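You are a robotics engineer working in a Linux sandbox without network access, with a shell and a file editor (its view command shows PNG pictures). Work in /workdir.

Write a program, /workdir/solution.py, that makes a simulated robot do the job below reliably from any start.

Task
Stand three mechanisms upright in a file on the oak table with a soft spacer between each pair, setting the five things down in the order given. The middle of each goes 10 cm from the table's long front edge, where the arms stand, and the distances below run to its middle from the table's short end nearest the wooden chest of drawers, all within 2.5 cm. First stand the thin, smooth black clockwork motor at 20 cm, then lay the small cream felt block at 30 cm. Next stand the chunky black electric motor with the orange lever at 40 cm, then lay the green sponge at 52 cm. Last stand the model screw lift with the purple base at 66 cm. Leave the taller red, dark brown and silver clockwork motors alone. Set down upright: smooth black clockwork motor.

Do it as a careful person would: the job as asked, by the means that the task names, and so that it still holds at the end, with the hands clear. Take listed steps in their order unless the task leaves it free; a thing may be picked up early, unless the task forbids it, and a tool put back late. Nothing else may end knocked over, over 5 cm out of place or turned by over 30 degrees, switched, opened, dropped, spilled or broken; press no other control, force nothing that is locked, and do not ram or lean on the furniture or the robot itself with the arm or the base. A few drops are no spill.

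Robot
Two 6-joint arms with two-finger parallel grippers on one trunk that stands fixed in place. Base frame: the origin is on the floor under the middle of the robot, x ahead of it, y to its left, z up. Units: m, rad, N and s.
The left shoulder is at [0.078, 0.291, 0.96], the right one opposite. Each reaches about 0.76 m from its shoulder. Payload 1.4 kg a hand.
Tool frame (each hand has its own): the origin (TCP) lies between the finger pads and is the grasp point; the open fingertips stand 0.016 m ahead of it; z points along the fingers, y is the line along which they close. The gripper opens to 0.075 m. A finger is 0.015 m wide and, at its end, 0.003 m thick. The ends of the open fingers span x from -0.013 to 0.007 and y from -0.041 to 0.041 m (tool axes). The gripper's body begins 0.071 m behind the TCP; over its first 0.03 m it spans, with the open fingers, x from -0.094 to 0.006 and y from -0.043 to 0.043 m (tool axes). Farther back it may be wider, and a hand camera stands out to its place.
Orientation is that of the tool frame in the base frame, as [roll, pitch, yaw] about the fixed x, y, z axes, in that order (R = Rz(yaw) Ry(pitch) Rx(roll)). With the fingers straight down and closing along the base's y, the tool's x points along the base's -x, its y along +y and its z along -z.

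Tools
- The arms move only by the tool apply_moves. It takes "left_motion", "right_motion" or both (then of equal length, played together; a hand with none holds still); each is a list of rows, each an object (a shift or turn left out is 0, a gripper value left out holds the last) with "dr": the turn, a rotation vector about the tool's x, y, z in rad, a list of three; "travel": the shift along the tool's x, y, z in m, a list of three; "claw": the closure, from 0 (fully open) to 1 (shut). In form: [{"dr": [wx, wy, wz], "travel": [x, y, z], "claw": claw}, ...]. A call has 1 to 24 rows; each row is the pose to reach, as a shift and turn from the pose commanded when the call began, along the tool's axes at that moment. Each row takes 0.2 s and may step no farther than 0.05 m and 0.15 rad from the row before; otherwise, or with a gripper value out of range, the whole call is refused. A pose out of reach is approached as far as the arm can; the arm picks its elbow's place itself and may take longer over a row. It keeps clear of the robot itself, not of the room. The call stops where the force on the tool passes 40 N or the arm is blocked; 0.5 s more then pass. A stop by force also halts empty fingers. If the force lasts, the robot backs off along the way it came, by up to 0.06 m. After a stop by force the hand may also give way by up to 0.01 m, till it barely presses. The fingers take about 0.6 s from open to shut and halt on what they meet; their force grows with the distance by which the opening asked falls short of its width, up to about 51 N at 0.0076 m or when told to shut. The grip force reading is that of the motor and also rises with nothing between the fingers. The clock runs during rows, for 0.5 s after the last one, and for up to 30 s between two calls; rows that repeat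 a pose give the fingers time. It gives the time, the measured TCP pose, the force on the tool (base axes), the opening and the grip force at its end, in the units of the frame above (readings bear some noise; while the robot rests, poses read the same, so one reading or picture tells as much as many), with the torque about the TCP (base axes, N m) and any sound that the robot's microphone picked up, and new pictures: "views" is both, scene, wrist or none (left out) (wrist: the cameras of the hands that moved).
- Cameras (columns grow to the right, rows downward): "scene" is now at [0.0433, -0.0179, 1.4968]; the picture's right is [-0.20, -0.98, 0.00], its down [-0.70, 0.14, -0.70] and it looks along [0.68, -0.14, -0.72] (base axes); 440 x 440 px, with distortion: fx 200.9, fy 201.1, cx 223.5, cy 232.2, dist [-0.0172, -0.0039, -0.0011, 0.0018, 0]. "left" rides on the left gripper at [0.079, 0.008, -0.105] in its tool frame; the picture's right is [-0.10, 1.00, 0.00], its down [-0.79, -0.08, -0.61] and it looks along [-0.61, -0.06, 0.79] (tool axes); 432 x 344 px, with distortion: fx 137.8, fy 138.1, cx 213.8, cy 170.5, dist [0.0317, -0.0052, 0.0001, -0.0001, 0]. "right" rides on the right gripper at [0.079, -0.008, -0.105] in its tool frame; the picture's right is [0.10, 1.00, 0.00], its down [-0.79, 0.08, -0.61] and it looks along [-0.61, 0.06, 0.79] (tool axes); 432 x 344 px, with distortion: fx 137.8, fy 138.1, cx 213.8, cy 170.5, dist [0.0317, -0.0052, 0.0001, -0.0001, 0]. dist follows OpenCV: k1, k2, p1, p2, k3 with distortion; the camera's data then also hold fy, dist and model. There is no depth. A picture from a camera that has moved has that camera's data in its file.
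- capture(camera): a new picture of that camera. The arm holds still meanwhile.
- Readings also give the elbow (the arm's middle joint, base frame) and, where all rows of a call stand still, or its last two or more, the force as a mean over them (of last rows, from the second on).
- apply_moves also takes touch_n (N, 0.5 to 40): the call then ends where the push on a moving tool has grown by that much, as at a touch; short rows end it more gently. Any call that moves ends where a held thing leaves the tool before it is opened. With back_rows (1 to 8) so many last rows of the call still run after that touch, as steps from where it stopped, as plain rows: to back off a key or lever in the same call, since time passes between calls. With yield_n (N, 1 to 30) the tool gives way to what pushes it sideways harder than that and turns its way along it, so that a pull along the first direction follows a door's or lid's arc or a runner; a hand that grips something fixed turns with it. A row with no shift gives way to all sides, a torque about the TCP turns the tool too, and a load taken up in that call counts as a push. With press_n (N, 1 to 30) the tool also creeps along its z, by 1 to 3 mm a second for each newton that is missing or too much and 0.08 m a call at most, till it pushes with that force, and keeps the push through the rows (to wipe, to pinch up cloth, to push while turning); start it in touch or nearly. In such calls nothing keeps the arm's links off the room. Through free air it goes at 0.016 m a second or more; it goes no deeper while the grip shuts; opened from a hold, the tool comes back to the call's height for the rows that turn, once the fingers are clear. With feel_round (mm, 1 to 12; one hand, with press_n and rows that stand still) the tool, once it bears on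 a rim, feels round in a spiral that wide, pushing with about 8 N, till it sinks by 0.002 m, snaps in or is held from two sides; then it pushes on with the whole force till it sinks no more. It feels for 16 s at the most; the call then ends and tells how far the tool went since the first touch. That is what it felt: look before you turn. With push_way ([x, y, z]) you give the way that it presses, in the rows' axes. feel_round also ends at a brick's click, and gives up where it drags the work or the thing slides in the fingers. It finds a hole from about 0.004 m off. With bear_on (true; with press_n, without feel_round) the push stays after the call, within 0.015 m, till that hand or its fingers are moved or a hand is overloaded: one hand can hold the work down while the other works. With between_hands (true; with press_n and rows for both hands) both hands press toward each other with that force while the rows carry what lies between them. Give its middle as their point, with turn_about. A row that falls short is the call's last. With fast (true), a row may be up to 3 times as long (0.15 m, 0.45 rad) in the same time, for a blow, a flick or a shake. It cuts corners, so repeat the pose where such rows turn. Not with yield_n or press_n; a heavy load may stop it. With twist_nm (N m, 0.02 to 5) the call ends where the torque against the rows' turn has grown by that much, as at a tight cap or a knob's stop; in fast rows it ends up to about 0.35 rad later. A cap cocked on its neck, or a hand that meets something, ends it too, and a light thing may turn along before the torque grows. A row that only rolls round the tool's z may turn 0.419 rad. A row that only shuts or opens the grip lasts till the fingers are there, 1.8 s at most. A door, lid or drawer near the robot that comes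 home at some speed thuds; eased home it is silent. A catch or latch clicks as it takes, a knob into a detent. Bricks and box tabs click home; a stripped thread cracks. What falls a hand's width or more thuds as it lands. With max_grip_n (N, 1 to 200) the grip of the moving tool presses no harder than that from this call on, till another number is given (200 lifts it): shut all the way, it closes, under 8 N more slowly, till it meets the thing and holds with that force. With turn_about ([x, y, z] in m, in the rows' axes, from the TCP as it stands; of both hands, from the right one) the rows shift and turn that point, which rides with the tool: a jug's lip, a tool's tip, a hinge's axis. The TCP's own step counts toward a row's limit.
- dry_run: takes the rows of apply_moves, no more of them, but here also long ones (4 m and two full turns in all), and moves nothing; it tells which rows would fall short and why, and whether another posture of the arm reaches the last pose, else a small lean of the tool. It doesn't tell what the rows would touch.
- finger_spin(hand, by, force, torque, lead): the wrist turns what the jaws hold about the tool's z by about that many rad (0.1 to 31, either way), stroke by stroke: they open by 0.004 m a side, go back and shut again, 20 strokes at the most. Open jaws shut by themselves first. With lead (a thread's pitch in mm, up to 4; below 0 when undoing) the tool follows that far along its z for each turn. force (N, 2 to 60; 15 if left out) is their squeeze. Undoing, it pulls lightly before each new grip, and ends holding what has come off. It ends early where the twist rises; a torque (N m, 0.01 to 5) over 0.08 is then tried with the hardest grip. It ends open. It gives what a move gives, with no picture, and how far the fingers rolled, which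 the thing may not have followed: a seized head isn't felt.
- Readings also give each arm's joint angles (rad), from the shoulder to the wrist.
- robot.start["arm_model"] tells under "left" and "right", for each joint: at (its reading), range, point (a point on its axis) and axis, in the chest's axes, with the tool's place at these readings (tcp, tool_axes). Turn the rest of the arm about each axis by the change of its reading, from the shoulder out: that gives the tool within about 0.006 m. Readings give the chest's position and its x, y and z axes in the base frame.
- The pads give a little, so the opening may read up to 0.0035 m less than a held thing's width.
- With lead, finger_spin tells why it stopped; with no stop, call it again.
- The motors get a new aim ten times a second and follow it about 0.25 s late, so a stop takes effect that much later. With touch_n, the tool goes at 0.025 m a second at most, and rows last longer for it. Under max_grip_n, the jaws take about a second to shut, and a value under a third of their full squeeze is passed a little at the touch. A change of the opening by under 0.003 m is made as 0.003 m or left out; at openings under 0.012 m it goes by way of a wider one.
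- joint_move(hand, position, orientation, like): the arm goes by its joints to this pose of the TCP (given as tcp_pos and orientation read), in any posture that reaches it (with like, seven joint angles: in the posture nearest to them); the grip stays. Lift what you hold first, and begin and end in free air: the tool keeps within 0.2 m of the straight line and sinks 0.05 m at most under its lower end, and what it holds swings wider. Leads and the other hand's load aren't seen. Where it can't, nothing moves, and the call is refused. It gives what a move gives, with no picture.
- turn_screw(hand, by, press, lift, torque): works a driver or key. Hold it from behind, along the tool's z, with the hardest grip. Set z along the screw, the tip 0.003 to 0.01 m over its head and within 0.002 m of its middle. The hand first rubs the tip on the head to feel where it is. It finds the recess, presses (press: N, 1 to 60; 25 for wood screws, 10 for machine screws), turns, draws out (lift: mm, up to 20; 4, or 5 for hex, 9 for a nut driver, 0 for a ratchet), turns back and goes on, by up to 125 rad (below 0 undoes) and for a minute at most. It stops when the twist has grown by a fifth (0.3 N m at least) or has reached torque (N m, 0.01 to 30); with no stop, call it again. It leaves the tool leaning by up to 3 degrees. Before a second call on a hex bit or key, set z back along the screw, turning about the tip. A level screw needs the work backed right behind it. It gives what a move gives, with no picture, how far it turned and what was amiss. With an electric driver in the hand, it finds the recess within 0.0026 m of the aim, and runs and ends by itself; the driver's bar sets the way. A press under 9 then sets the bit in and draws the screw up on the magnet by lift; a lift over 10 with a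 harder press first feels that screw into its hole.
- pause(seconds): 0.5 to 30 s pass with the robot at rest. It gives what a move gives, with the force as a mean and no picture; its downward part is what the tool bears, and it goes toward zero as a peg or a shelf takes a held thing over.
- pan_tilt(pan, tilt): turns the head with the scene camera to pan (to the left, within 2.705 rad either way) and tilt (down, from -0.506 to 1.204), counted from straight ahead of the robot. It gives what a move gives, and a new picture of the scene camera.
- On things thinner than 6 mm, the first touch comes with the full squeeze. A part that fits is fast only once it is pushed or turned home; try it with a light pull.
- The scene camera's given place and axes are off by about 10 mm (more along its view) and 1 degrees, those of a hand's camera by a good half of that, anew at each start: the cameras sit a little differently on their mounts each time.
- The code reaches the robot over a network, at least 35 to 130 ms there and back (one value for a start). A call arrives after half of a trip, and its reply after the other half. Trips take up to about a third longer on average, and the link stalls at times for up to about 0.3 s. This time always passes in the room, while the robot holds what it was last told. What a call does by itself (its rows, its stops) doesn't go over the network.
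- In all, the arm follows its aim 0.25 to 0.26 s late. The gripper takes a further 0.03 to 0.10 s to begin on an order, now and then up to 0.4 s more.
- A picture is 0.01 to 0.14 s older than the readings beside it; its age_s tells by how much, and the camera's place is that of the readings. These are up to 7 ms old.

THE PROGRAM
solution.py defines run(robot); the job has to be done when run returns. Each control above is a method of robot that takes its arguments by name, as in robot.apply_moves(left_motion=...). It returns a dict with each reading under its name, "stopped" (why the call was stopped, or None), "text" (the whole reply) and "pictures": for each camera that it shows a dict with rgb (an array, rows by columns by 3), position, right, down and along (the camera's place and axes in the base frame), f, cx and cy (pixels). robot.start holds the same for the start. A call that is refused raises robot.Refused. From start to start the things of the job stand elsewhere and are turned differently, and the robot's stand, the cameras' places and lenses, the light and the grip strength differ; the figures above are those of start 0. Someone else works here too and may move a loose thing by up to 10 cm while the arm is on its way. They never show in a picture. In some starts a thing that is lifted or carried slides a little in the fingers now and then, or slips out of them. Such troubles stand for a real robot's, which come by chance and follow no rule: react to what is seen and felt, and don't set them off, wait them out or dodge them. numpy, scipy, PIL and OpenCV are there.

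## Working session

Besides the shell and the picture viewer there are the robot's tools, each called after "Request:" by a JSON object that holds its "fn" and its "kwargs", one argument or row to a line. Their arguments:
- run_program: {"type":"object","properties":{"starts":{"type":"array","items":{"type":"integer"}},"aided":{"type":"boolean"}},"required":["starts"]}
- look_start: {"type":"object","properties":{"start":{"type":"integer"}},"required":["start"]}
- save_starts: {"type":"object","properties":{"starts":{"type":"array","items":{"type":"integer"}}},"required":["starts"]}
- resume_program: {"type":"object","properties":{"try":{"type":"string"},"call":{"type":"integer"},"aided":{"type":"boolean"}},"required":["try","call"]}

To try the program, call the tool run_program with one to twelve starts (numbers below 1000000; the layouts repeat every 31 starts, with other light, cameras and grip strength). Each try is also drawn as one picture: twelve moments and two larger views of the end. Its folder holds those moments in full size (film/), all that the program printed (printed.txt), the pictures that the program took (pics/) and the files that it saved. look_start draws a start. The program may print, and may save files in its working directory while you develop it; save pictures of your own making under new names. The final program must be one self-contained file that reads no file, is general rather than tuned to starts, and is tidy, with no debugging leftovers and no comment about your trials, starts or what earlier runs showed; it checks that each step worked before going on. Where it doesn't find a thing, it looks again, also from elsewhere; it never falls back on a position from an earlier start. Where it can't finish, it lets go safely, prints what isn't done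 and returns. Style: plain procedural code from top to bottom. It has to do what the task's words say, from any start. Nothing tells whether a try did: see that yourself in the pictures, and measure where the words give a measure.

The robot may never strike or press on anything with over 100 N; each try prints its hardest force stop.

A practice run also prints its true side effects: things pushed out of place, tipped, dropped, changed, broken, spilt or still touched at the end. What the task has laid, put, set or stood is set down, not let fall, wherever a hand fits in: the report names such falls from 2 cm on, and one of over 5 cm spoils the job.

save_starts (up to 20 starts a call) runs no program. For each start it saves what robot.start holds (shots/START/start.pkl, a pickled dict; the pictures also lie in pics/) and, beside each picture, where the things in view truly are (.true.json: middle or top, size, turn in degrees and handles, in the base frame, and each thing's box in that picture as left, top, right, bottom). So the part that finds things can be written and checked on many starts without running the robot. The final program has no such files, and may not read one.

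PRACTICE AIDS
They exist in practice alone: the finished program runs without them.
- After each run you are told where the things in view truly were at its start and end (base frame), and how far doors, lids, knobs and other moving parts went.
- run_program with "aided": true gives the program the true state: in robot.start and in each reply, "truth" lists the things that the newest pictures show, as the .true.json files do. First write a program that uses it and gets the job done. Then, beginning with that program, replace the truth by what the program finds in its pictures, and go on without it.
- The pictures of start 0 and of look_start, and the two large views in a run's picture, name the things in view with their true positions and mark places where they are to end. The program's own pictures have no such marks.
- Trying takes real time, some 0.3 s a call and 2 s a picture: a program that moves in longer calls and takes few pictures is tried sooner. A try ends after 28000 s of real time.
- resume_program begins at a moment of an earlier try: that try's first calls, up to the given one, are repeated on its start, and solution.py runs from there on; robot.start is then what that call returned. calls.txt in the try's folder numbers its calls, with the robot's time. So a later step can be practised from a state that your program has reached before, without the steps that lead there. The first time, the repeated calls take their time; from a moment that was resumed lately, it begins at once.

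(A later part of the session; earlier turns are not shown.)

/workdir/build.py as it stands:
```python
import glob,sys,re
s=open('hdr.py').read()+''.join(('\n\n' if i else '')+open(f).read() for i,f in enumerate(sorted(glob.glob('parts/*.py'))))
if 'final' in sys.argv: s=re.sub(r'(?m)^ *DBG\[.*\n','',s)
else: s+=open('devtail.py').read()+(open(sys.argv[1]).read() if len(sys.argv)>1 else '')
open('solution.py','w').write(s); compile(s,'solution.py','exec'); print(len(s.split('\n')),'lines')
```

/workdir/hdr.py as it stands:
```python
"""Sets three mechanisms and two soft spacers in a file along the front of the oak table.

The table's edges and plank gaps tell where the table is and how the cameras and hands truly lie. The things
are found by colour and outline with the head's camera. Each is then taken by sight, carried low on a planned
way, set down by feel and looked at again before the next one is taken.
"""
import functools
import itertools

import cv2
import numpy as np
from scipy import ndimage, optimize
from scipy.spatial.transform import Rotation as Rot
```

```bash
cd /workdir && python build.py final && grep -c DBG solution.py; grep -n "open(\|pickle\|truth" solution.py; wc -l solution.py; cp solution.py sol_final_b.py; python -c "import ast;ast.parse(open('solution.py').read());print('ok')"; ls runs | tail -5
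```

```text
1148 lines
0
1147 solution.py
ok
033_start4011
033_start4012
033_start4013
033_start4014
033_start4015
```

Request:
{"fn": "run_program", "kwargs": {
  "starts": [5000,5001,5002,5003,5004,5005,5006,5007,5008,5009,5010,5011]
}}

```text
start 5000: the program ran to its end; ended at 328 s after 207 calls; force stops 0; side effects: none; picture: runs/034_start5000/film.png
truly, at the start (base frame, m): smooth black clockwork motor middle [0.484, -0.123, 0.798], turned 0.0 degrees; table front top [0.51, 0.6, 0.76], turned -90.0 degrees; hard felt polishing block middle [0.521, 0.032, 0.771], turned 31.0 degrees; electric motor middle [0.603, 0.19, 0.792], turned 0.0 degrees; sponge middle [0.625, -0.105, 0.776]; model screw lift middle [0.576, 0.33, 0.831], turned -90.0 degrees; lift screw crank middle [0.613, 0.316, 0.878], turned to -0.0 degrees (shut 0.0, open 2160.0); lift platform middle [0.589, 0.33, 0.781], slid to -0.0 (shut 0.0, open 0.049); smooth black clockwork motor drive shaft middle [0.503, -0.124, 0.83], turned to 0.0 degrees (shut 0.0, open 360.0)
truly, at the end (base frame, m): smooth black clockwork motor middle [0.48, -0.203, 0.798], turned -1.0 degrees; table front top [0.51, 0.6, 0.76], turned -90.0 degrees; hard felt polishing block middle [0.484, -0.101, 0.771], turned 0.0 degrees; electric motor middle [0.477, -0.001, 0.792], turned 0.0 degrees; sponge middle [0.483, 0.116, 0.776]; model screw lift middle [0.479, 0.259, 0.831], turned -90.0 degrees
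truly, parts that move: lift screw crank turns from 0 (shut) to 2160 (open) degrees: -0 at the start, -0 to -0 on the way, 0 at the end; lift platform slides from 0 (shut) to 49 (open) mm: -0 at the start, -0 to -0 on the way, -0 at the end; smooth black clockwork motor drive shaft turns from 0 (shut) to 360 (open) degrees: 0 at the start, 0 to 0 on the way, 0 at the end; electric motor shaft turns from 0 (shut) to 360 (open) degrees: 0 at the start, 0 to 0 on the way, 0 at the end; kitchen scale tare button slides from 0 (shut) to 2 (open) mm: -0 at the start, -0 to -0 on the way, -0 at the end; electric motor reversing lever turns from 0 (shut) to 28 (open) degrees: 0 at the start, 0 to 0 on the way, 0 at the end; outer terminal nut turns from 0 (shut) to 360 (open) degrees: 0 at the start, 0 to 0 on the way, 0 at the end; outer terminal nut neck slides from 0 (shut) to 1 (open) mm: 0 at the start, 0 to 0 on the way, 0 at the end
All five things are in their places.

start 5001: the program ran to its end; ended at 317 s after 194 calls; force stops 0; side effects: none; picture: runs/034_start5001/film.png
truly, at the start (base frame, m): smooth black clockwork motor middle [0.511, -0.248, 0.798], turned 0.0 degrees; table front top [0.46, 0.55, 0.76], turned -90.0 degrees; hard felt polishing block middle [0.461, -0.054, 0.771], turned -148.0 degrees; electric motor middle [0.547, 0.072, 0.792], turned 0.0 degrees; sponge middle [0.638, -0.15, 0.776]; model screw lift middle [0.609, 0.36, 0.831], turned -90.0 degrees; smooth black clockwork motor drive shaft middle [0.53, -0.249, 0.83], turned to 0.0 degrees (shut 0.0, open 360.0); lift screw crank middle [0.646, 0.346, 0.878], turned to -0.0 degrees (shut 0.0, open 2160.0); lift platform middle [0.622, 0.36, 0.781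], slid to -0.0 (shut 0.0, open 0.049)
truly, at the end (base frame, m): smooth black clockwork motor middle [0.426, -0.25, 0.798], turned 0.0 degrees; table front top [0.46, 0.55, 0.76], turned -90.0 degrees; hard felt polishing block middle [0.437, -0.151, 0.771], turned 180.0 degrees; electric motor middle [0.427, -0.046, 0.792], turned 0.0 degrees; sponge middle [0.435, 0.069, 0.776]; model screw lift middle [0.428, 0.208, 0.831], turned -89.0 degrees
truly, parts that move: smooth black clockwork motor drive shaft turns from 0 (shut) to 360 (open) degrees: 0 at the start, 0 to 0 on the way, 0 at the end; lift screw crank turns from 0 (shut) to 2160 (open) degrees: -0 at the start, -0 to 0.1 on the way, 0.1 at the end; lift platform slides from 0 (shut) to 49 (open) mm: -0 at the start, -0 to -0 on the way, 0 at the end; kitchen scale tare button slides from 0 (shut) to 2 (open) mm: -0 at the start, -0 to -0 on the way, -0 at the end; electric motor shaft turns from 0 (shut) to 360 (open) degrees: 0 at the start, 0 to 0 on the way, 0 at the end; electric motor reversing lever turns from 0 (shut) to 28 (open) degrees: 0 at the start, 0 to 0 on the way, 0 at the end; speed knob turns from 0 (shut) to 270 (open) degrees: 0 at the start, 0 to 0 on the way, 0 at the end; nickel motor reversing lever turns from 0 (shut) to 24 (open) degrees: -0 at the start, -0 to -0 on the way, -0 at the end
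All five things are in their places.

start 5002: the program ran to its end; ended at 286 s after 181 calls; force stops 0; side effects: none; picture: runs/034_start5002/film.png
truly, at the start (base frame, m): smooth black clockwork motor middle [0.52, -0.164, 0.798], turned 0.0 degrees; table front top [0.46, 0.6, 0.76], turned -90.0 degrees; hard felt polishing block middle [0.546, -0.05, 0.771], turned -79.0 degrees; electric motor middle [0.527, 0.1, 0.792], turned 0.0 degrees; sponge middle [0.649, -0.108, 0.776]; model screw lift middle [0.691, 0.26, 0.831], turned -90.0 degrees; electric motor shaft middle [0.499, 0.087, 0.792], turned to 0.0 degrees (shut 0.0, open 360.0)
truly, at the end (base frame, m): smooth black clockwork motor middle [0.426, -0.201, 0.798], turned 0.0 degrees; table front top [0.46, 0.6, 0.76], turned -90.0 degrees; hard felt polishing block middle [0.432, -0.102, 0.771], turned -89.0 degrees; electric motor middle [0.425, 0.0, 0.792], turned 0.0 degrees; sponge middle [0.436, 0.116, 0.776]; model screw lift middle [0.431, 0.259, 0.831], turned -91.0 degrees
truly, parts that move: electric motor shaft turns from 0 (shut) to 360 (open) degrees: 0 at the start, 0 to 0 on the way, -0 at the end; lift screw crank turns from 0 (shut) to 2160 (open) degrees: -0 at the start, -0 to -0 on the way, -0 at the end; lift platform slides from 0 (shut) to 49 (open) mm: -0 at the start, -0 to -0 on the way, -0 at the end; smooth black clockwork motor drive shaft turns from 0 (shut) to 360 (open) degrees: 0 at the start, 0 to 0 on the way, 0 at the end; kitchen scale tare button slides from 0 (shut) to 2 (open) mm: -0 at the start, -0 to -0 on the way, -0 at the end; electric motor reversing lever turns from 0 (shut) to 28 (open) degrees: 0 at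 the start, 0 to 0 on the way, 0 at the end; speed knob turns from 0 (shut) to 270 (open) degrees: 0 at the start, 0 to 0 on the way, 0 at the end; nickel motor reversing lever turns from 0 (shut) to 24 (open) degrees: -0 at the start, -0 to -0 on the way, -0 at the end
All five things are in their places.

start 5003: the program ran to its end; ended at 287 s after 183 calls; force stops 0; side effects: none; picture: runs/034_start5003/film.png
truly, at the start (base frame, m): smooth black clockwork motor middle [0.499, -0.124, 0.798], turned 0.0 degrees; table front top [0.46, 0.6, 0.76], turned -90.0 degrees; hard felt polishing block middle [0.577, 0.024, 0.771], turned -16.0 degrees; electric motor middle [0.55, 0.102, 0.792], turned 0.0 degrees; sponge middle [0.614, -0.102, 0.776]; model screw lift middle [0.547, 0.249, 0.831], turned -90.0 degrees; electric motor shaft middle [0.522, 0.089, 0.792], turned to 0.0 degrees (shut 0.0, open 360.0); lift screw crank middle [0.584, 0.235, 0.878], turned to -0.0 degrees (shut 0.0, open 2160.0); lift platform middle [0.56, 0.249, 0.781], slid to -0.0 (shut 0.0, open 0.049); smooth black clockwork motor drive shaft middle [0.518, -0.125, 0.83], turned to 0.0 degrees (shut 0.0, open 360.0)
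truly, at the end (base frame, m): smooth black clockwork motor middle [0.425, -0.203, 0.798], turned 0.0 degrees; table front top [0.46, 0.6, 0.76], turned -90.0 degrees; hard felt polishing block middle [0.432, -0.102, 0.771], turned -88.0 degrees; electric motor middle [0.427, 0.004, 0.792], turned 0.0 degrees; sponge middle [0.439, 0.117, 0.776]; model screw lift middle [0.431, 0.26, 0.831], turned -90.0 degrees
truly, parts that move: electric motor shaft turns from 0 (shut) to 360 (open) degrees: 0 at the start, 0 to 0 on the way, 0 at the end; lift screw crank turns from 0 (shut) to 2160 (open) degrees: -0 at the start, -0 to 0.2 on the way, 0.1 at the end; lift platform slides from 0 (shut) to 49 (open) mm: -0 at the start, -0 to -0 on the way, 0 at the end; smooth black clockwork motor drive shaft turns from 0 (shut) to 360 (open) degrees: 0 at the start, 0 to 0 on the way, 0 at the end; kitchen scale tare button slides from 0 (shut) to 2 (open) mm: -0 at the start, -0 to -0 on the way, -0 at the end; electric motor reversing lever turns from 0 (shut) to 28 (open) degrees: 0 at the start, 0 to 0 on the way, 0 at the end
All five things are in their places.

start 5004: the program ran to its end; ended at 299 s after 187 calls; force stops 0; side effects: none; picture: runs/034_start5004/film.png
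truly, at the start (base frame, m): smooth black clockwork motor middle [0.487, -0.207, 0.798], turned 0.0 degrees; table front top [0.41, 0.6, 0.76], turned -90.0 degrees; hard felt polishing block middle [0.416, 0.012, 0.771], turned 25.0 degrees; electric motor middle [0.481, 0.115, 0.792], turned 0.0 degrees; sponge middle [0.659, -0.154, 0.776]; model screw lift middle [0.633, 0.295, 0.831], turned -90.0 degrees; electric motor shaft middle [0.453, 0.102, 0.792], turned to 0.0 degrees (shut 0.0, open 360.0); smooth black clockwork motor drive shaft middle [0.506, -0.208, 0.83], turned to 0.0 degrees (shut 0.0, open 360.0); lift screw crank middle [0.67, 0.281, 0.878], turned to -0.0 degrees (shut 0.0, open 2160.0); lift platform middle [0.646, 0.295, 0.781], slid to -0.0 (shut 0.0, open 0.049)
truly, at the end (base frame, m): smooth black clockwork motor middle [0.375, -0.203, 0.798], turned 0.0 degrees; table front top [0.41, 0.6, 0.76], turned -90.0 degrees; hard felt polishing block middle [0.384, -0.098, 0.771], turned 0.0 degrees; electric motor middle [0.378, 0.009, 0.792], turned -1.0 degrees; sponge middle [0.389, 0.11, 0.776]; model screw lift middle [0.382, 0.259, 0.831], turned -88.0 degrees; lift screw crank middle [0.419, 0.246, 0.878], turned to -0.0 degrees (shut 0.0, open 2160.0)
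truly, parts that move: electric motor shaft turns from 0 (shut) to 360 (open) degrees: 0 at the start, 0 to 0 on the way, 0 at the end; smooth black clockwork motor drive shaft turns from 0 (shut) to 360 (open) degrees: 0 at the start, 0 to 0 on the way, 0 at the end; lift screw crank turns from 0 (shut) to 2160 (open) degrees: -0 at the start, -0 to 0.1 on the way, -0 at the end; lift platform slides from 0 (shut) to 49 (open) mm: -0 at the start, -0 to -0 on the way, -0 at the end; kitchen scale tare button slides from 0 (shut) to 2 (open) mm: -0 at the start, -0 to -0 on the way, -0 at the end; electric motor reversing lever turns from 0 (shut) to 28 (open) degrees: 0 at the start, 0 to 0 on the way, 0 at the end; outer terminal nut turns from 0 (shut) to 360 (open) degrees: -0 at the start, -0 to -0 on the way, -0 at the end; speed knob turns from 0 (shut) to 270 (open) degrees: 0 at the start, 0 to 0 on the way, 0 at the end
All five things are in their places.

start 5005: the program ran to its end; ended at 302 s after 194 calls; force stops 0; side effects: none; picture: runs/034_start5005/film.png
truly, at the start (base frame, m): smooth black clockwork motor middle [0.505, -0.098, 0.798], turned 0.0 degrees; table front top [0.46, 0.65, 0.76], turned -90.0 degrees; hard felt polishing block middle [0.573, 0.093, 0.771], turned -174.0 degrees; electric motor middle [0.539, 0.185, 0.792], turned 0.0 degrees; sponge middle [0.675, 0.008, 0.776]; model screw lift middle [0.717, 0.323, 0.831], turned -90.0 degrees; electric motor shaft middle [0.511, 0.172, 0.792], turned to 0.0 degrees (shut 0.0, open 360.0); smooth black clockwork motor drive shaft middle [0.524, -0.098, 0.83], turned to 0.0 degrees (shut 0.0, open 360.0)
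truly, at the end (base frame, m): smooth black clockwork motor middle [0.431, -0.15, 0.798], turned 0.0 degrees; table front top [0.46, 0.65, 0.76], turned -90.0 degrees; hard felt polishing block middle [0.43, -0.053, 0.771], turned -180.0 degrees; electric motor middle [0.426, 0.047, 0.792], turned 0.0 degrees; sponge middle [0.435, 0.166, 0.776]; model screw lift middle [0.432, 0.306, 0.831], turned -89.0 degrees
truly, parts that move: electric motor shaft turns from 0 (shut) to 360 (open) degrees: 0 at the start, 0 to 0 on the way, -0 at the end; smooth black clockwork motor drive shaft turns from 0 (shut) to 360 (open) degrees: 0 at the start, 0 to 0 on the way, -0 at the end; lift screw crank turns from 0 (shut) to 2160 (open) degrees: -0 at the start, -0 to 0.3 on the way, 0.2 at the end; lift platform slides from 0 (shut) to 49 (open) mm: -0 at the start, -0 to -0 on the way, 0 at the end; kitchen scale tare button slides from 0 (shut) to 2 (open) mm: -0 at the start, -0 to -0 on the way, -0 at the end; electric motor reversing lever turns from 0 (shut) to 28 (open) degrees: 0 at the start, 0 to 0 on the way, 0 at the end
All five things are in their places.

start 5006: the program ran to its end; ended at 366 s after 236 calls; force stops 0; side effects: none; picture: runs/034_start5006/film.png
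truly, at the start (base frame, m): smooth black clockwork motor middle [0.502, -0.163, 0.798], turned 0.0 degrees; table front top [0.46, 0.6, 0.76], turned -90.0 degrees; hard felt polishing block middle [0.562, -0.084, 0.771], turned -174.0 degrees; electric motor middle [0.474, 0.126, 0.792], turned 0.0 degrees; sponge middle [0.685, -0.112, 0.776]; model screw lift middle [0.619, 0.26, 0.831], turned -90.0 degrees; electric motor shaft middle [0.446, 0.113, 0.792], turned to 0.0 degrees (shut 0.0, open 360.0); lift screw crank middle [0.656, 0.246, 0.878], turned to -0.0 degrees (shut 0.0, open 2160.0); smooth black clockwork motor drive shaft middle [0.521, -0.163, 0.83], turned to 0.0 degrees (shut 0.0, open 360.0); lift platform middle [0.632, 0.26, 0.781], slid to -0.0 (shut 0.0, open 0.049)
truly, at the end (base frame, m): smooth black clockwork motor middle [0.426, -0.198, 0.798], turned 0.0 degrees; table front top [0.46, 0.6, 0.76], turned -90.0 degrees; hard felt polishing block middle [0.432, -0.099, 0.771], turned 180.0 degrees; electric motor middle [0.43, 0.003, 0.792], turned 0.0 degrees; sponge middle [0.437, 0.119, 0.776]; model screw lift middle [0.429, 0.259, 0.831], turned -92.0 degrees
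truly, parts that move: electric motor shaft turns from 0 (shut) to 360 (open) degrees: 0 at the start, 0 to 0 on the way, 0 at the end; lift screw crank turns from 0 (shut) to 2160 (open) degrees: -0 at the start, -0 to -0 on the way, -0 at the end; smooth black clockwork motor drive shaft turns from 0 (shut) to 360 (open) degrees: 0 at the start, 0 to 0 on the way, 0 at the end; lift platform slides from 0 (shut) to 49 (open) mm: -0 at the start, -0 to -0 on the way, -0 at the end; kitchen scale tare button slides from 0 (shut) to 2 (open) mm: -0 at the start, -0 to -0 on the way, -0 at the end; electric motor reversing lever turns from 0 (shut) to 28 (open) degrees: 0 at the start, 0 to 0 on the way, 0 at the end; outer terminal nut turns from 0 (shut) to 360 (open) degrees: -0 at the start, -0 to -0 on the way, 0 at the end; smooth black motor brake lever turns from 0 (shut) to -22 (open) degrees: 0 at the start, 0 to 0 on the way, 0 at the end
All five things are in their places.

start 5007: the program ran to its end; ended at 308 s after 196 calls; force stops 0; side effects: none; picture: runs/034_start5007/film.png
truly, at the start (base frame, m): smooth black clockwork motor middle [0.508, -0.19, 0.798], turned 0.0 degrees; table front top [0.46, 0.6, 0.76], turned -90.0 degrees; hard felt polishing block middle [0.544, -0.085, 0.771], turned 89.0 degrees; electric motor middle [0.544, 0.13, 0.792], turned 0.0 degrees; sponge middle [0.634, -0.07, 0.776]; model screw lift middle [0.681, 0.295, 0.831], turned -90.0 degrees; electric motor shaft middle [0.516, 0.117, 0.792], turned to 0.0 degrees (shut 0.0, open 360.0); smooth black clockwork motor drive shaft middle [0.527, -0.191, 0.83], turned to 0.0 degrees (shut 0.0, open 360.0); lift screw crank middle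 [0.718, 0.281, 0.878], turned to -0.0 degrees (shut 0.0, open 2160.0)
truly, at the end (base frame, m): smooth black clockwork motor middle [0.428, -0.2, 0.798], turned 1.0 degrees; table front top [0.46, 0.6, 0.76], turned -90.0 degrees; hard felt polishing block middle [0.431, -0.104, 0.771], turned 91.0 degrees; electric motor middle [0.431, 0.01, 0.792], turned -1.0 degrees; sponge middle [0.437, 0.112, 0.776]; model screw lift middle [0.43, 0.26, 0.831], turned -92.0 degrees
truly, parts that move: electric motor shaft turns from 0 (shut) to 360 (open) degrees: 0 at the start, 0 to 0 on the way, -0 at the end; smooth black clockwork motor drive shaft turns from 0 (shut) to 360 (open) degrees: 0 at the start, 0 to 0 on the way, 0 at the end; lift screw crank turns from 0 (shut) to 2160 (open) degrees: -0 at the start, -0 to 0.1 on the way, -0 at the end; lift platform slides from 0 (shut) to 49 (open) mm: -0 at the start, -0 to -0 on the way, -0 at the end; kitchen scale tare button slides from 0 (shut) to 2 (open) mm: -0 at the start, -0 to -0 on the way, -0 at the end; electric motor reversing lever turns from 0 (shut) to 28 (open) degrees: 0 at the start, 0 to 0 on the way, 0 at the end; smooth black motor brake lever turns from 0 (shut) to -22 (open) degrees: 0 at the start, 0 to 0 on the way, 0 at the end; smooth black motor reversing lever turns from 0 (shut) to -20 (open) degrees: 0 at the start, 0 to 0 on the way, 0 at the end
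All five things are in their places.

start 5008: the program ran to its end; ended at 289 s after 189 calls; force stops 0; side effects: none; picture: runs/034_start5008/film.png
truly, at the start (base frame, m): smooth black clockwork motor middle [0.465, -0.185, 0.798], turned 0.0 degrees; table front top [0.46, 0.55, 0.76], turned -90.0 degrees; hard felt polishing block middle [0.508, -0.064, 0.771], turned 172.0 degrees; electric motor middle [0.505, 0.086, 0.792], turned 0.0 degrees; sponge middle [0.64, -0.14, 0.776]; model screw lift middle [0.625, 0.212, 0.831], turned -90.0 degrees; electric motor shaft middle [0.477, 0.073, 0.792], turned to 0.0 degrees (shut 0.0, open 360.0); smooth black clockwork motor drive shaft middle [0.484, -0.186, 0.83], turned to 0.0 degrees (shut 0.0, open 360.0); lift screw crank middle [0.662, 0.198, 0.878], turned to -0.0 degrees (shut 0.0, open 2160.0)
truly, at the end (base frame, m): smooth black clockwork motor middle [0.438, -0.249, 0.798], turned 0.0 degrees; table front top [0.46, 0.55, 0.76], turned -90.0 degrees; hard felt polishing block middle [0.432, -0.15, 0.771], turned -179.0 degrees; electric motor middle [0.428, -0.047, 0.792], turned 0.0 degrees; sponge middle [0.432, 0.07, 0.776]; model screw lift middle [0.431, 0.21, 0.831], turned -91.0 degrees
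truly, parts that move: electric motor shaft turns from 0 (shut) to 360 (open) degrees: 0 at the start, 0 to 0 on the way, -0 at the end; smooth black clockwork motor drive shaft turns from 0 (shut) to 360 (open) degrees: 0 at the start, 0 to 0 on the way, 0 at the end; lift screw crank turns from 0 (shut) to 2160 (open) degrees: -0 at the start, -0 to 0.1 on the way, -0 at the end; lift platform slides from 0 (shut) to 49 (open) mm: -0 at the start, -0 to -0 on the way, -0 at the end; kitchen scale tare button slides from 0 (shut) to 2 (open) mm: -0 at the start, -0 to -0 on the way, -0 at the end; electric motor reversing lever turns from 0 (shut) to 28 (open) degrees: 0 at the start, 0 to 0 on the way, 0 at the end; smooth black motor brake lever turns from 0 (shut) to -22 (open) degrees: 0 at the start, 0 to 0 on the way, 0 at the end; speed knob turns from 0 (shut) to 270 (open) degrees: 0 at the start, 0 to 0 on the way, 0 at the end
All five things are in their places.

start 5009: the program ran to its end; ended at 300 s after 186 calls; force stops 0; side effects: none; picture: runs/034_start5009/film.png
truly, at the start (base frame, m): smooth black clockwork motor middle [0.504, -0.162, 0.798], turned 0.0 degrees; table front top [0.46, 0.6, 0.76], turned -90.0 degrees; hard felt polishing block middle [0.491, -0.056, 0.771], turned 107.0 degrees; electric motor middle [0.569, 0.128, 0.792], turned 0.0 degrees; sponge middle [0.619, -0.109, 0.776]; model screw lift middle [0.672, 0.254, 0.831], turned -90.0 degrees; electric motor shaft middle [0.541, 0.115, 0.792], turned to 0.0 degrees (shut 0.0, open 360.0); smooth black clockwork motor drive shaft middle [0.523, -0.163, 0.83], turned to 0.0 degrees (shut 0.0, open 360.0)
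truly, at the end (base frame, m): smooth black clockwork motor middle [0.428, -0.2, 0.798], turned 0.0 degrees; table front top [0.46, 0.6, 0.76], turned -90.0 degrees; hard felt polishing block middle [0.434, -0.103, 0.771], turned 89.0 degrees; electric motor middle [0.425, 0.007, 0.792], turned -1.0 degrees; sponge middle [0.443, 0.11, 0.776]; model screw lift middle [0.431, 0.263, 0.831], turned -90.0 degrees
truly, parts that move: electric motor shaft turns from 0 (shut) to 360 (open) degrees: 0 at the start, 0 to 0 on the way, -0 at the end; smooth black clockwork motor drive shaft turns from 0 (shut) to 360 (open) degrees: 0 at the start, 0 to 0 on the way, 0 at the end; lift screw crank turns from 0 (shut) to 2160 (open) degrees: -0 at the start, -0 to 0.1 on the way, -0 at the end; lift platform slides from 0 (shut) to 49 (open) mm: -0 at the start, -0 to -0 on the way, -0 at the end; kitchen scale tare button slides from 0 (shut) to 2 (open) mm: -0 at the start, -0 to -0 on the way, -0 at the end; electric motor reversing lever turns from 0 (shut) to 28 (open) degrees: 0 at the start, 0 to 0 on the way, 0 at the end; speed knob turns from 0 (shut) to 270 (open) degrees: 0 at the start, 0 to 0 on the way, 0 at the end
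All five things are in their places.

start 5010: the program ran to its end; ended at 298 s after 198 calls; force stops 0; side effects: none; picture: runs/034_start5010/film.png
truly, at the start (base frame, m): smooth black clockwork motor middle [0.522, -0.159, 0.798], turned 0.0 degrees; table front top [0.46, 0.65, 0.76], turned -90.0 degrees; hard felt polishing block middle [0.456, 0.082, 0.771], turned -44.0 degrees; electric motor middle [0.501, 0.172, 0.792], turned 0.0 degrees; sponge middle [0.586, -0.001, 0.776]; model screw lift middle [0.586, 0.375, 0.831], turned -90.0 degrees; electric motor shaft middle [0.473, 0.159, 0.792], turned to 0.0 degrees (shut 0.0, open 360.0); lift screw crank middle [0.623, 0.361, 0.878], turned to -0.0 degrees (shut 0.0, open 2160.0); lift platform middle [0.599, 0.375, 0.781], slid to -0.0 (shut 0.0, open 0.049); smooth black clockwork motor drive shaft middle [0.541, -0.16, 0.83], turned to 0.0 degrees (shut 0.0, open 360.0)
truly, at the end (base frame, m): smooth black clockwork motor middle [0.421, -0.154, 0.798], turned 0.0 degrees; table front top [0.46, 0.65, 0.76], turned -90.0 degrees; hard felt polishing block middle [0.431, -0.05, 0.771], turned -89.0 degrees; electric motor middle [0.426, 0.049, 0.792], turned 0.0 degrees; sponge middle [0.432, 0.17, 0.776]; model screw lift middle [0.432, 0.307, 0.831], turned -90.0 degrees; lift screw crank middle [0.469, 0.293, 0.878], turned to 0.0 degrees (shut 0.0, open 2160.0)
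truly, parts that move: electric motor shaft turns from 0 (shut) to 360 (open) degrees: 0 at the start, 0 to 0 on the way, 0 at the end; lift screw crank turns from 0 (shut) to 2160 (open) degrees: -0 at the start, -0 to -0 on the way, 0 at the end; lift platform slides from 0 (shut) to 49 (open) mm: -0 at the start, -0 to -0 on the way, -0 at the end; smooth black clockwork motor drive shaft turns from 0 (shut) to 360 (open) degrees: 0 at the start, 0 to 0 on the way, 0 at the end; kitchen scale tare button slides from 0 (shut) to 2 (open) mm: -0 at the start, -0 to -0 on the way, -0 at the end; electric motor reversing lever turns from 0 (shut) to 28 (open) degrees: 0 at the start, 0 to 0 on the way, 0 at the end; outer terminal nut turns from 0 (shut) to 360 (open) degrees: -0 at the start, -0 to -0 on the way, -0 at the end; power switch slides from 0 (shut) to 12 (open) mm: 0 at the start, 0 to 0 on the way, 0 at the end
All five things are in their places.

start 5011: the program ran to its end; ended at 352 s after 224 calls; force stops 0; side effects: none; picture: runs/034_start5011/film.png
truly, at the start (base frame, m): smooth black clockwork motor middle [0.538, -0.222, 0.798], turned 0.0 degrees; table front top [0.46, 0.55, 0.76], turned -90.0 degrees; hard felt polishing block middle [0.58, -0.127, 0.771], turned -59.0 degrees; electric motor middle [0.535, -0.022, 0.792], turned 0.0 degrees; sponge middle [0.682, -0.08, 0.776]; model screw lift middle [0.61, 0.292, 0.831], turned -90.0 degrees
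truly, at the end (base frame, m): smooth black clockwork motor middle [0.426, -0.249, 0.798], turned 0.0 degrees; table front top [0.46, 0.55, 0.76], turned -90.0 degrees; hard felt polishing block middle [0.433, -0.151, 0.771], turned -91.0 degrees; electric motor middle [0.426, -0.052, 0.792], turned 1.0 degrees; sponge middle [0.435, 0.068, 0.776]; model screw lift middle [0.438, 0.212, 0.831], turned -89.0 degrees
truly, parts that move: lift screw crank turns from 0 (shut) to 2160 (open) degrees: -0 at the start, -0 to -0 on the way, -0 at the end; lift platform slides from 0 (shut) to 49 (open) mm: -0 at the start, -0 to -0 on the way, -0 at the end; smooth black clockwork motor drive shaft turns from 0 (shut) to 360 (open) degrees: 0 at the start, 0 to 0 on the way, 0 at the end; electric motor shaft turns from 0 (shut) to 360 (open) degrees: 0 at the start, 0 to 0 on the way, -0 at the end; kitchen scale tare button slides from 0 (shut) to 2 (open) mm: -0 at the start, -0 to -0 on the way, -0 at the end; electric motor reversing lever turns from 0 (shut) to 28 (open) degrees: 0 at the start, 0 to 0 on the way, 0 at the end; speed knob turns from 0 (shut) to 270 (open) degrees: 0 at the start, 0 to 0 on the way, 0 at the end; smooth black motor reversing lever turns from 0 (shut) to -20 (open) degrees: 0 at the start, 0 to 0 on the way, 0 at the end
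All five things are in their places.
```

```bash
cd /workdir && python - <<'E'
import numpy as np
D={5000:((.51,.6),[(.48,-.203),(.484,-.101),(.477,-.001),(.483,.116),(.479,.259)]),
5001:((.46,.55),[(.426,-.25),(.437,-.151),(.427,-.046),(.435,.069),(.428,.208)]),
5002:((.46,.6),[(.426,-.201),(.432,-.102),(.425,0),(.436,.116),(.431,.259)]),
5003:((.46,.6),[(.425,-.203),(.432,-.102),(.427,.004),(.439,.117),(.431,.26)]),
5004:((.41,.6),[(.375,-.203),(.384,-.098),(.378,.009),(.389,.11),(.382,.259)]),
5005:((.46,.65),[(.431,-.15),(.43,-.053),(.426,.047),(.435,.166),(.432,.306)]),
5006:((.46,.6),[(.426,-.198),(.432,-.099),(.43,.003),(.437,.119),(.429,.259)]),
5007:((.46,.6),[(.428,-.2),(.431,-.104),(.431,.01),(.437,.112),(.43,.26)]),
5008:((.46,.55),[(.438,-.249),(.432,-.15),(.428,-.047),(.432,.07),(.431,.21)]),
5009:((.46,.6),[(.428,-.2),(.434,-.103),(.425,.007),(.443,.11),(.431,.263)]),
5010:((.46,.65),[(.421,-.154),(.431,-.05),(.426,.049),(.432,.17),(.432,.307)]),
5011:((.46,.55),[(.426,-.249),(.433,-.151),(.426,-.052),(.435,.068),(.438,.212)])}
for s,(f,p) in D.items():
    g=np.array([(f[0]-.03,f[1]-1+d) for d in (.2,.3,.4,.52,.66)])
    print(s,np.round(np.linalg.norm(np.array(p)-g,axis=1)*1000))
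E
for s in runs/034_*; do echo -n "$s: "; awk '{print $4}' $s/calls.txt | sed 's/apply_moves/a/;s/joint_move/J/;s/pan_tilt/P/' | uniq -c | awk '{printf "%s%s ",$2,($1>1?$1:"")}' | cut -d' ' -f11-; done; cat runs/034_*/printed.txt | sort | uniq -c; ls runs/034_start5006 runs/034_start5006/film; ls runs/034_start5006/pics | wc -l
```

```text
5000 [3. 4. 3. 5. 1.]
5001 [4. 7. 5. 5. 3.]
5002 [4. 3. 5. 7. 1.]
5003 [6. 3. 5. 9. 1.]
5004 [ 6.  4.  9. 13.  2.]
5005 [1. 3. 5. 6. 4.]
5006 [4. 2. 3. 7. 1.]
5007 [ 2.  4. 10. 11.  0.]
5008 [8. 2. 4. 2. 1.]
5009 [ 2.  5.  9. 16.  3.]
5010 [10.  1.  4.  2.  4.]
5011 [4. 3. 4. 5. 8.]
runs/034_start5000: P J a30 J P J a31 J P J a23 J P J a28 J P J a32 J P J a31 J P 
runs/034_start5001: P J a30 J P J a8 J P J a28 J P J a33 J P J a31 J P J a32 J P 
runs/034_start5002: P J a30 J P J a27 J P J a31 J P J a32 J P J a32 J P 
runs/034_start5003: P J a31 J P J a32 J P J a29 J P J a31 J P J a31 J P 
runs/034_start5004: P J a29 J P J a27 J P J a29 J P J a38 J P J a35 J P 
runs/034_start5005: P J a30 J P J a32 J P J a30 J P J a40 J P J a33 J P 
runs/034_start5006: P J a34 J P J a8 J P J a28 J P J a29 J P J a38 J P J a33 J P J a31 J P 
runs/034_start5007: P J a29 J P J a32 J P J a29 J P J a38 J P J a6 J P J a30 J P 
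runs/034_start5008: P J a30 J P J a28 J P J a31 J P J a40 J P J a31 J P 
runs/034_start5009: P J a31 J P J a32 J P J a29 J P J a33 J P J a32 J P 
runs/034_start5010: P J a33 J P J a33 J P J a35 J P J a34 J P J a34 J P 
runs/034_start5011: P J a32 J P J a29 J P J a26 J P J a35 J P J a39 J P J a31 J P 
     12 All five things are in their places.
runs/034_start5006:
calls.txt
film
film.png
pics
printed.txt
solution.py

runs/034_start5006/film:
00_0s.png
01_9s.png
02_33s.png
03_61s.png
04_81s.png
05_100s.png
06_125s.png
07_154s.png
08_195s.png
09_262s.png
10_311s.png
11_366s.png
64
```

View /workdir/runs/034_start5006/film.png

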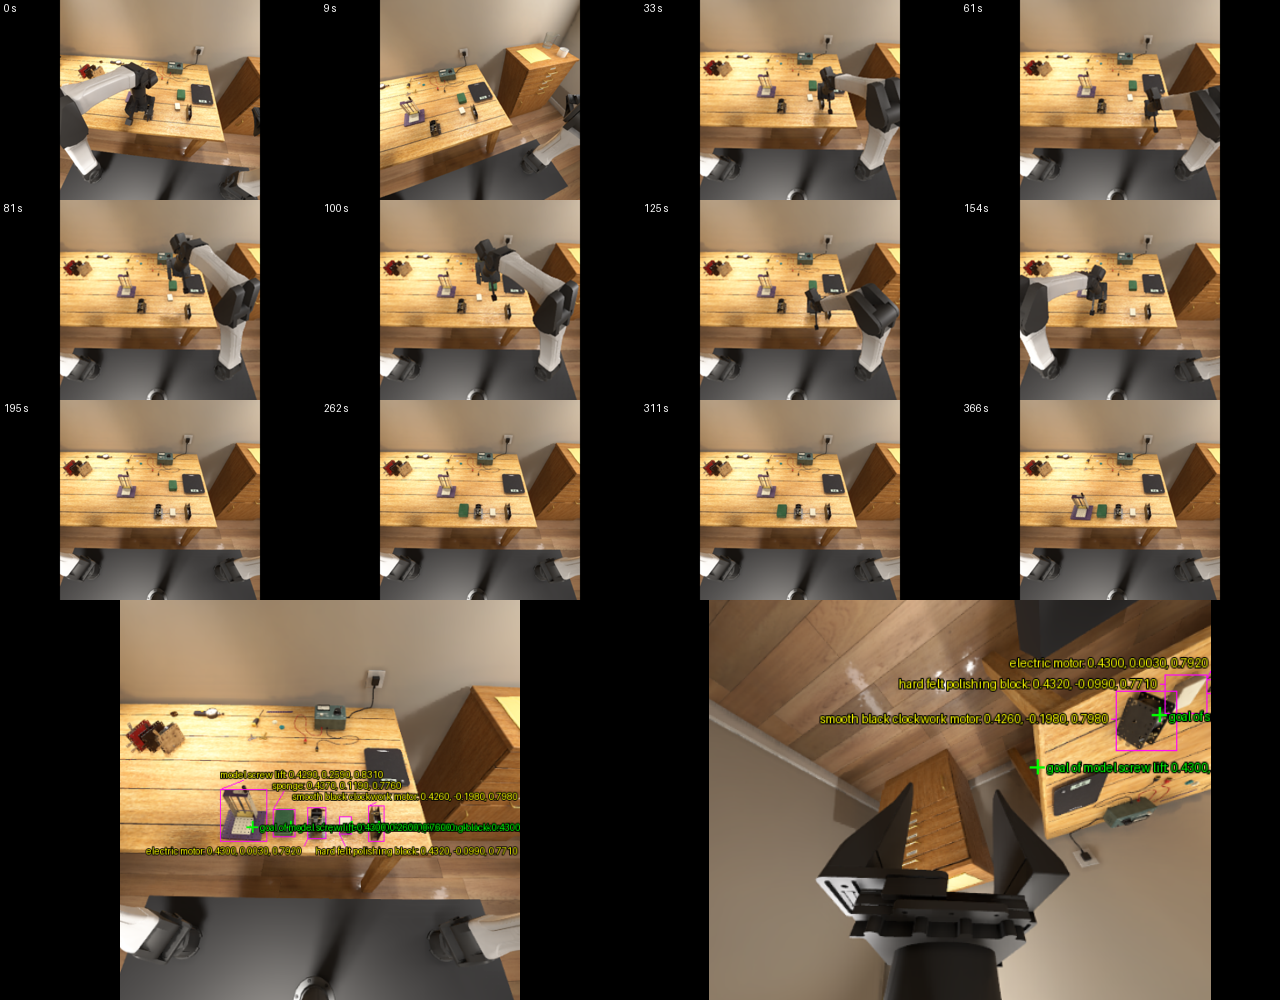

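```bash
cd /workdir && python - <<'E'
from PIL import Image, ImageDraw
import glob
rows=[]
for s in (5000,5001,5006,5007,5011):
    fs=sorted(glob.glob(f'runs/034_start{s}/pics/*_scene.png'))
    print(s,[f.split('/')[-1][:3] for f in fs])
    rows.append((s,fs[-8:]))
W,H=200,130
for name,sel in (('a',rows[:3]),('b',rows[3:])):
    M=Image.new('RGB',(4*W*2,len(sel)*2*H*2))
    for r,(s,fs) in enumerate(sel):
        for i,f in enumerate(fs):
            im=Image.open(f).crop((120,170,320,300)).resize((W*2,H*2),Image.LANCZOS)
            ImageDraw.Draw(im).text((4,4),f'{s} {f.split("/")[-1][:3]}',fill=(0,0,255))
            M.paste(im,((i%4)*W*2,(r*2+i//4)*H*2))
    M.save(f'/tmp/retry_{name}.png')
M=Image.new('RGB',(4*400,3*260))
for i,s in enumerate(range(5000,5012)):
    f=sorted(glob.glob(f'runs/034_start{s}/pics/*_scene.png'))[-1]
    im=Image.open(f).crop((100,170,340,326)).resize((400,260),Image.LANCZOS)
    ImageDraw.Draw(im).text((4,4),str(s),fill=(0,0,255))
    M.paste(im,((i%4)*400,(i//4)*260))
M.save('/tmp/ends.png')
E
```

```text
5000 ['000', '006', '007', '008', '016', '057', '099', '129', '164', '203', '240']
5001 ['000', '006', '007', '008', '016', '057', '071', '109', '151', '189', '227']
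5006 ['000', '006', '007', '008', '016', '062', '076', '114', '150', '195', '234', '270']
5007 ['000', '006', '007', '008', '016', '056', '099', '137', '183', '193', '229']
5011 ['000', '006', '007', '008', '016', '061', '101', '135', '178', '224', '261']
```

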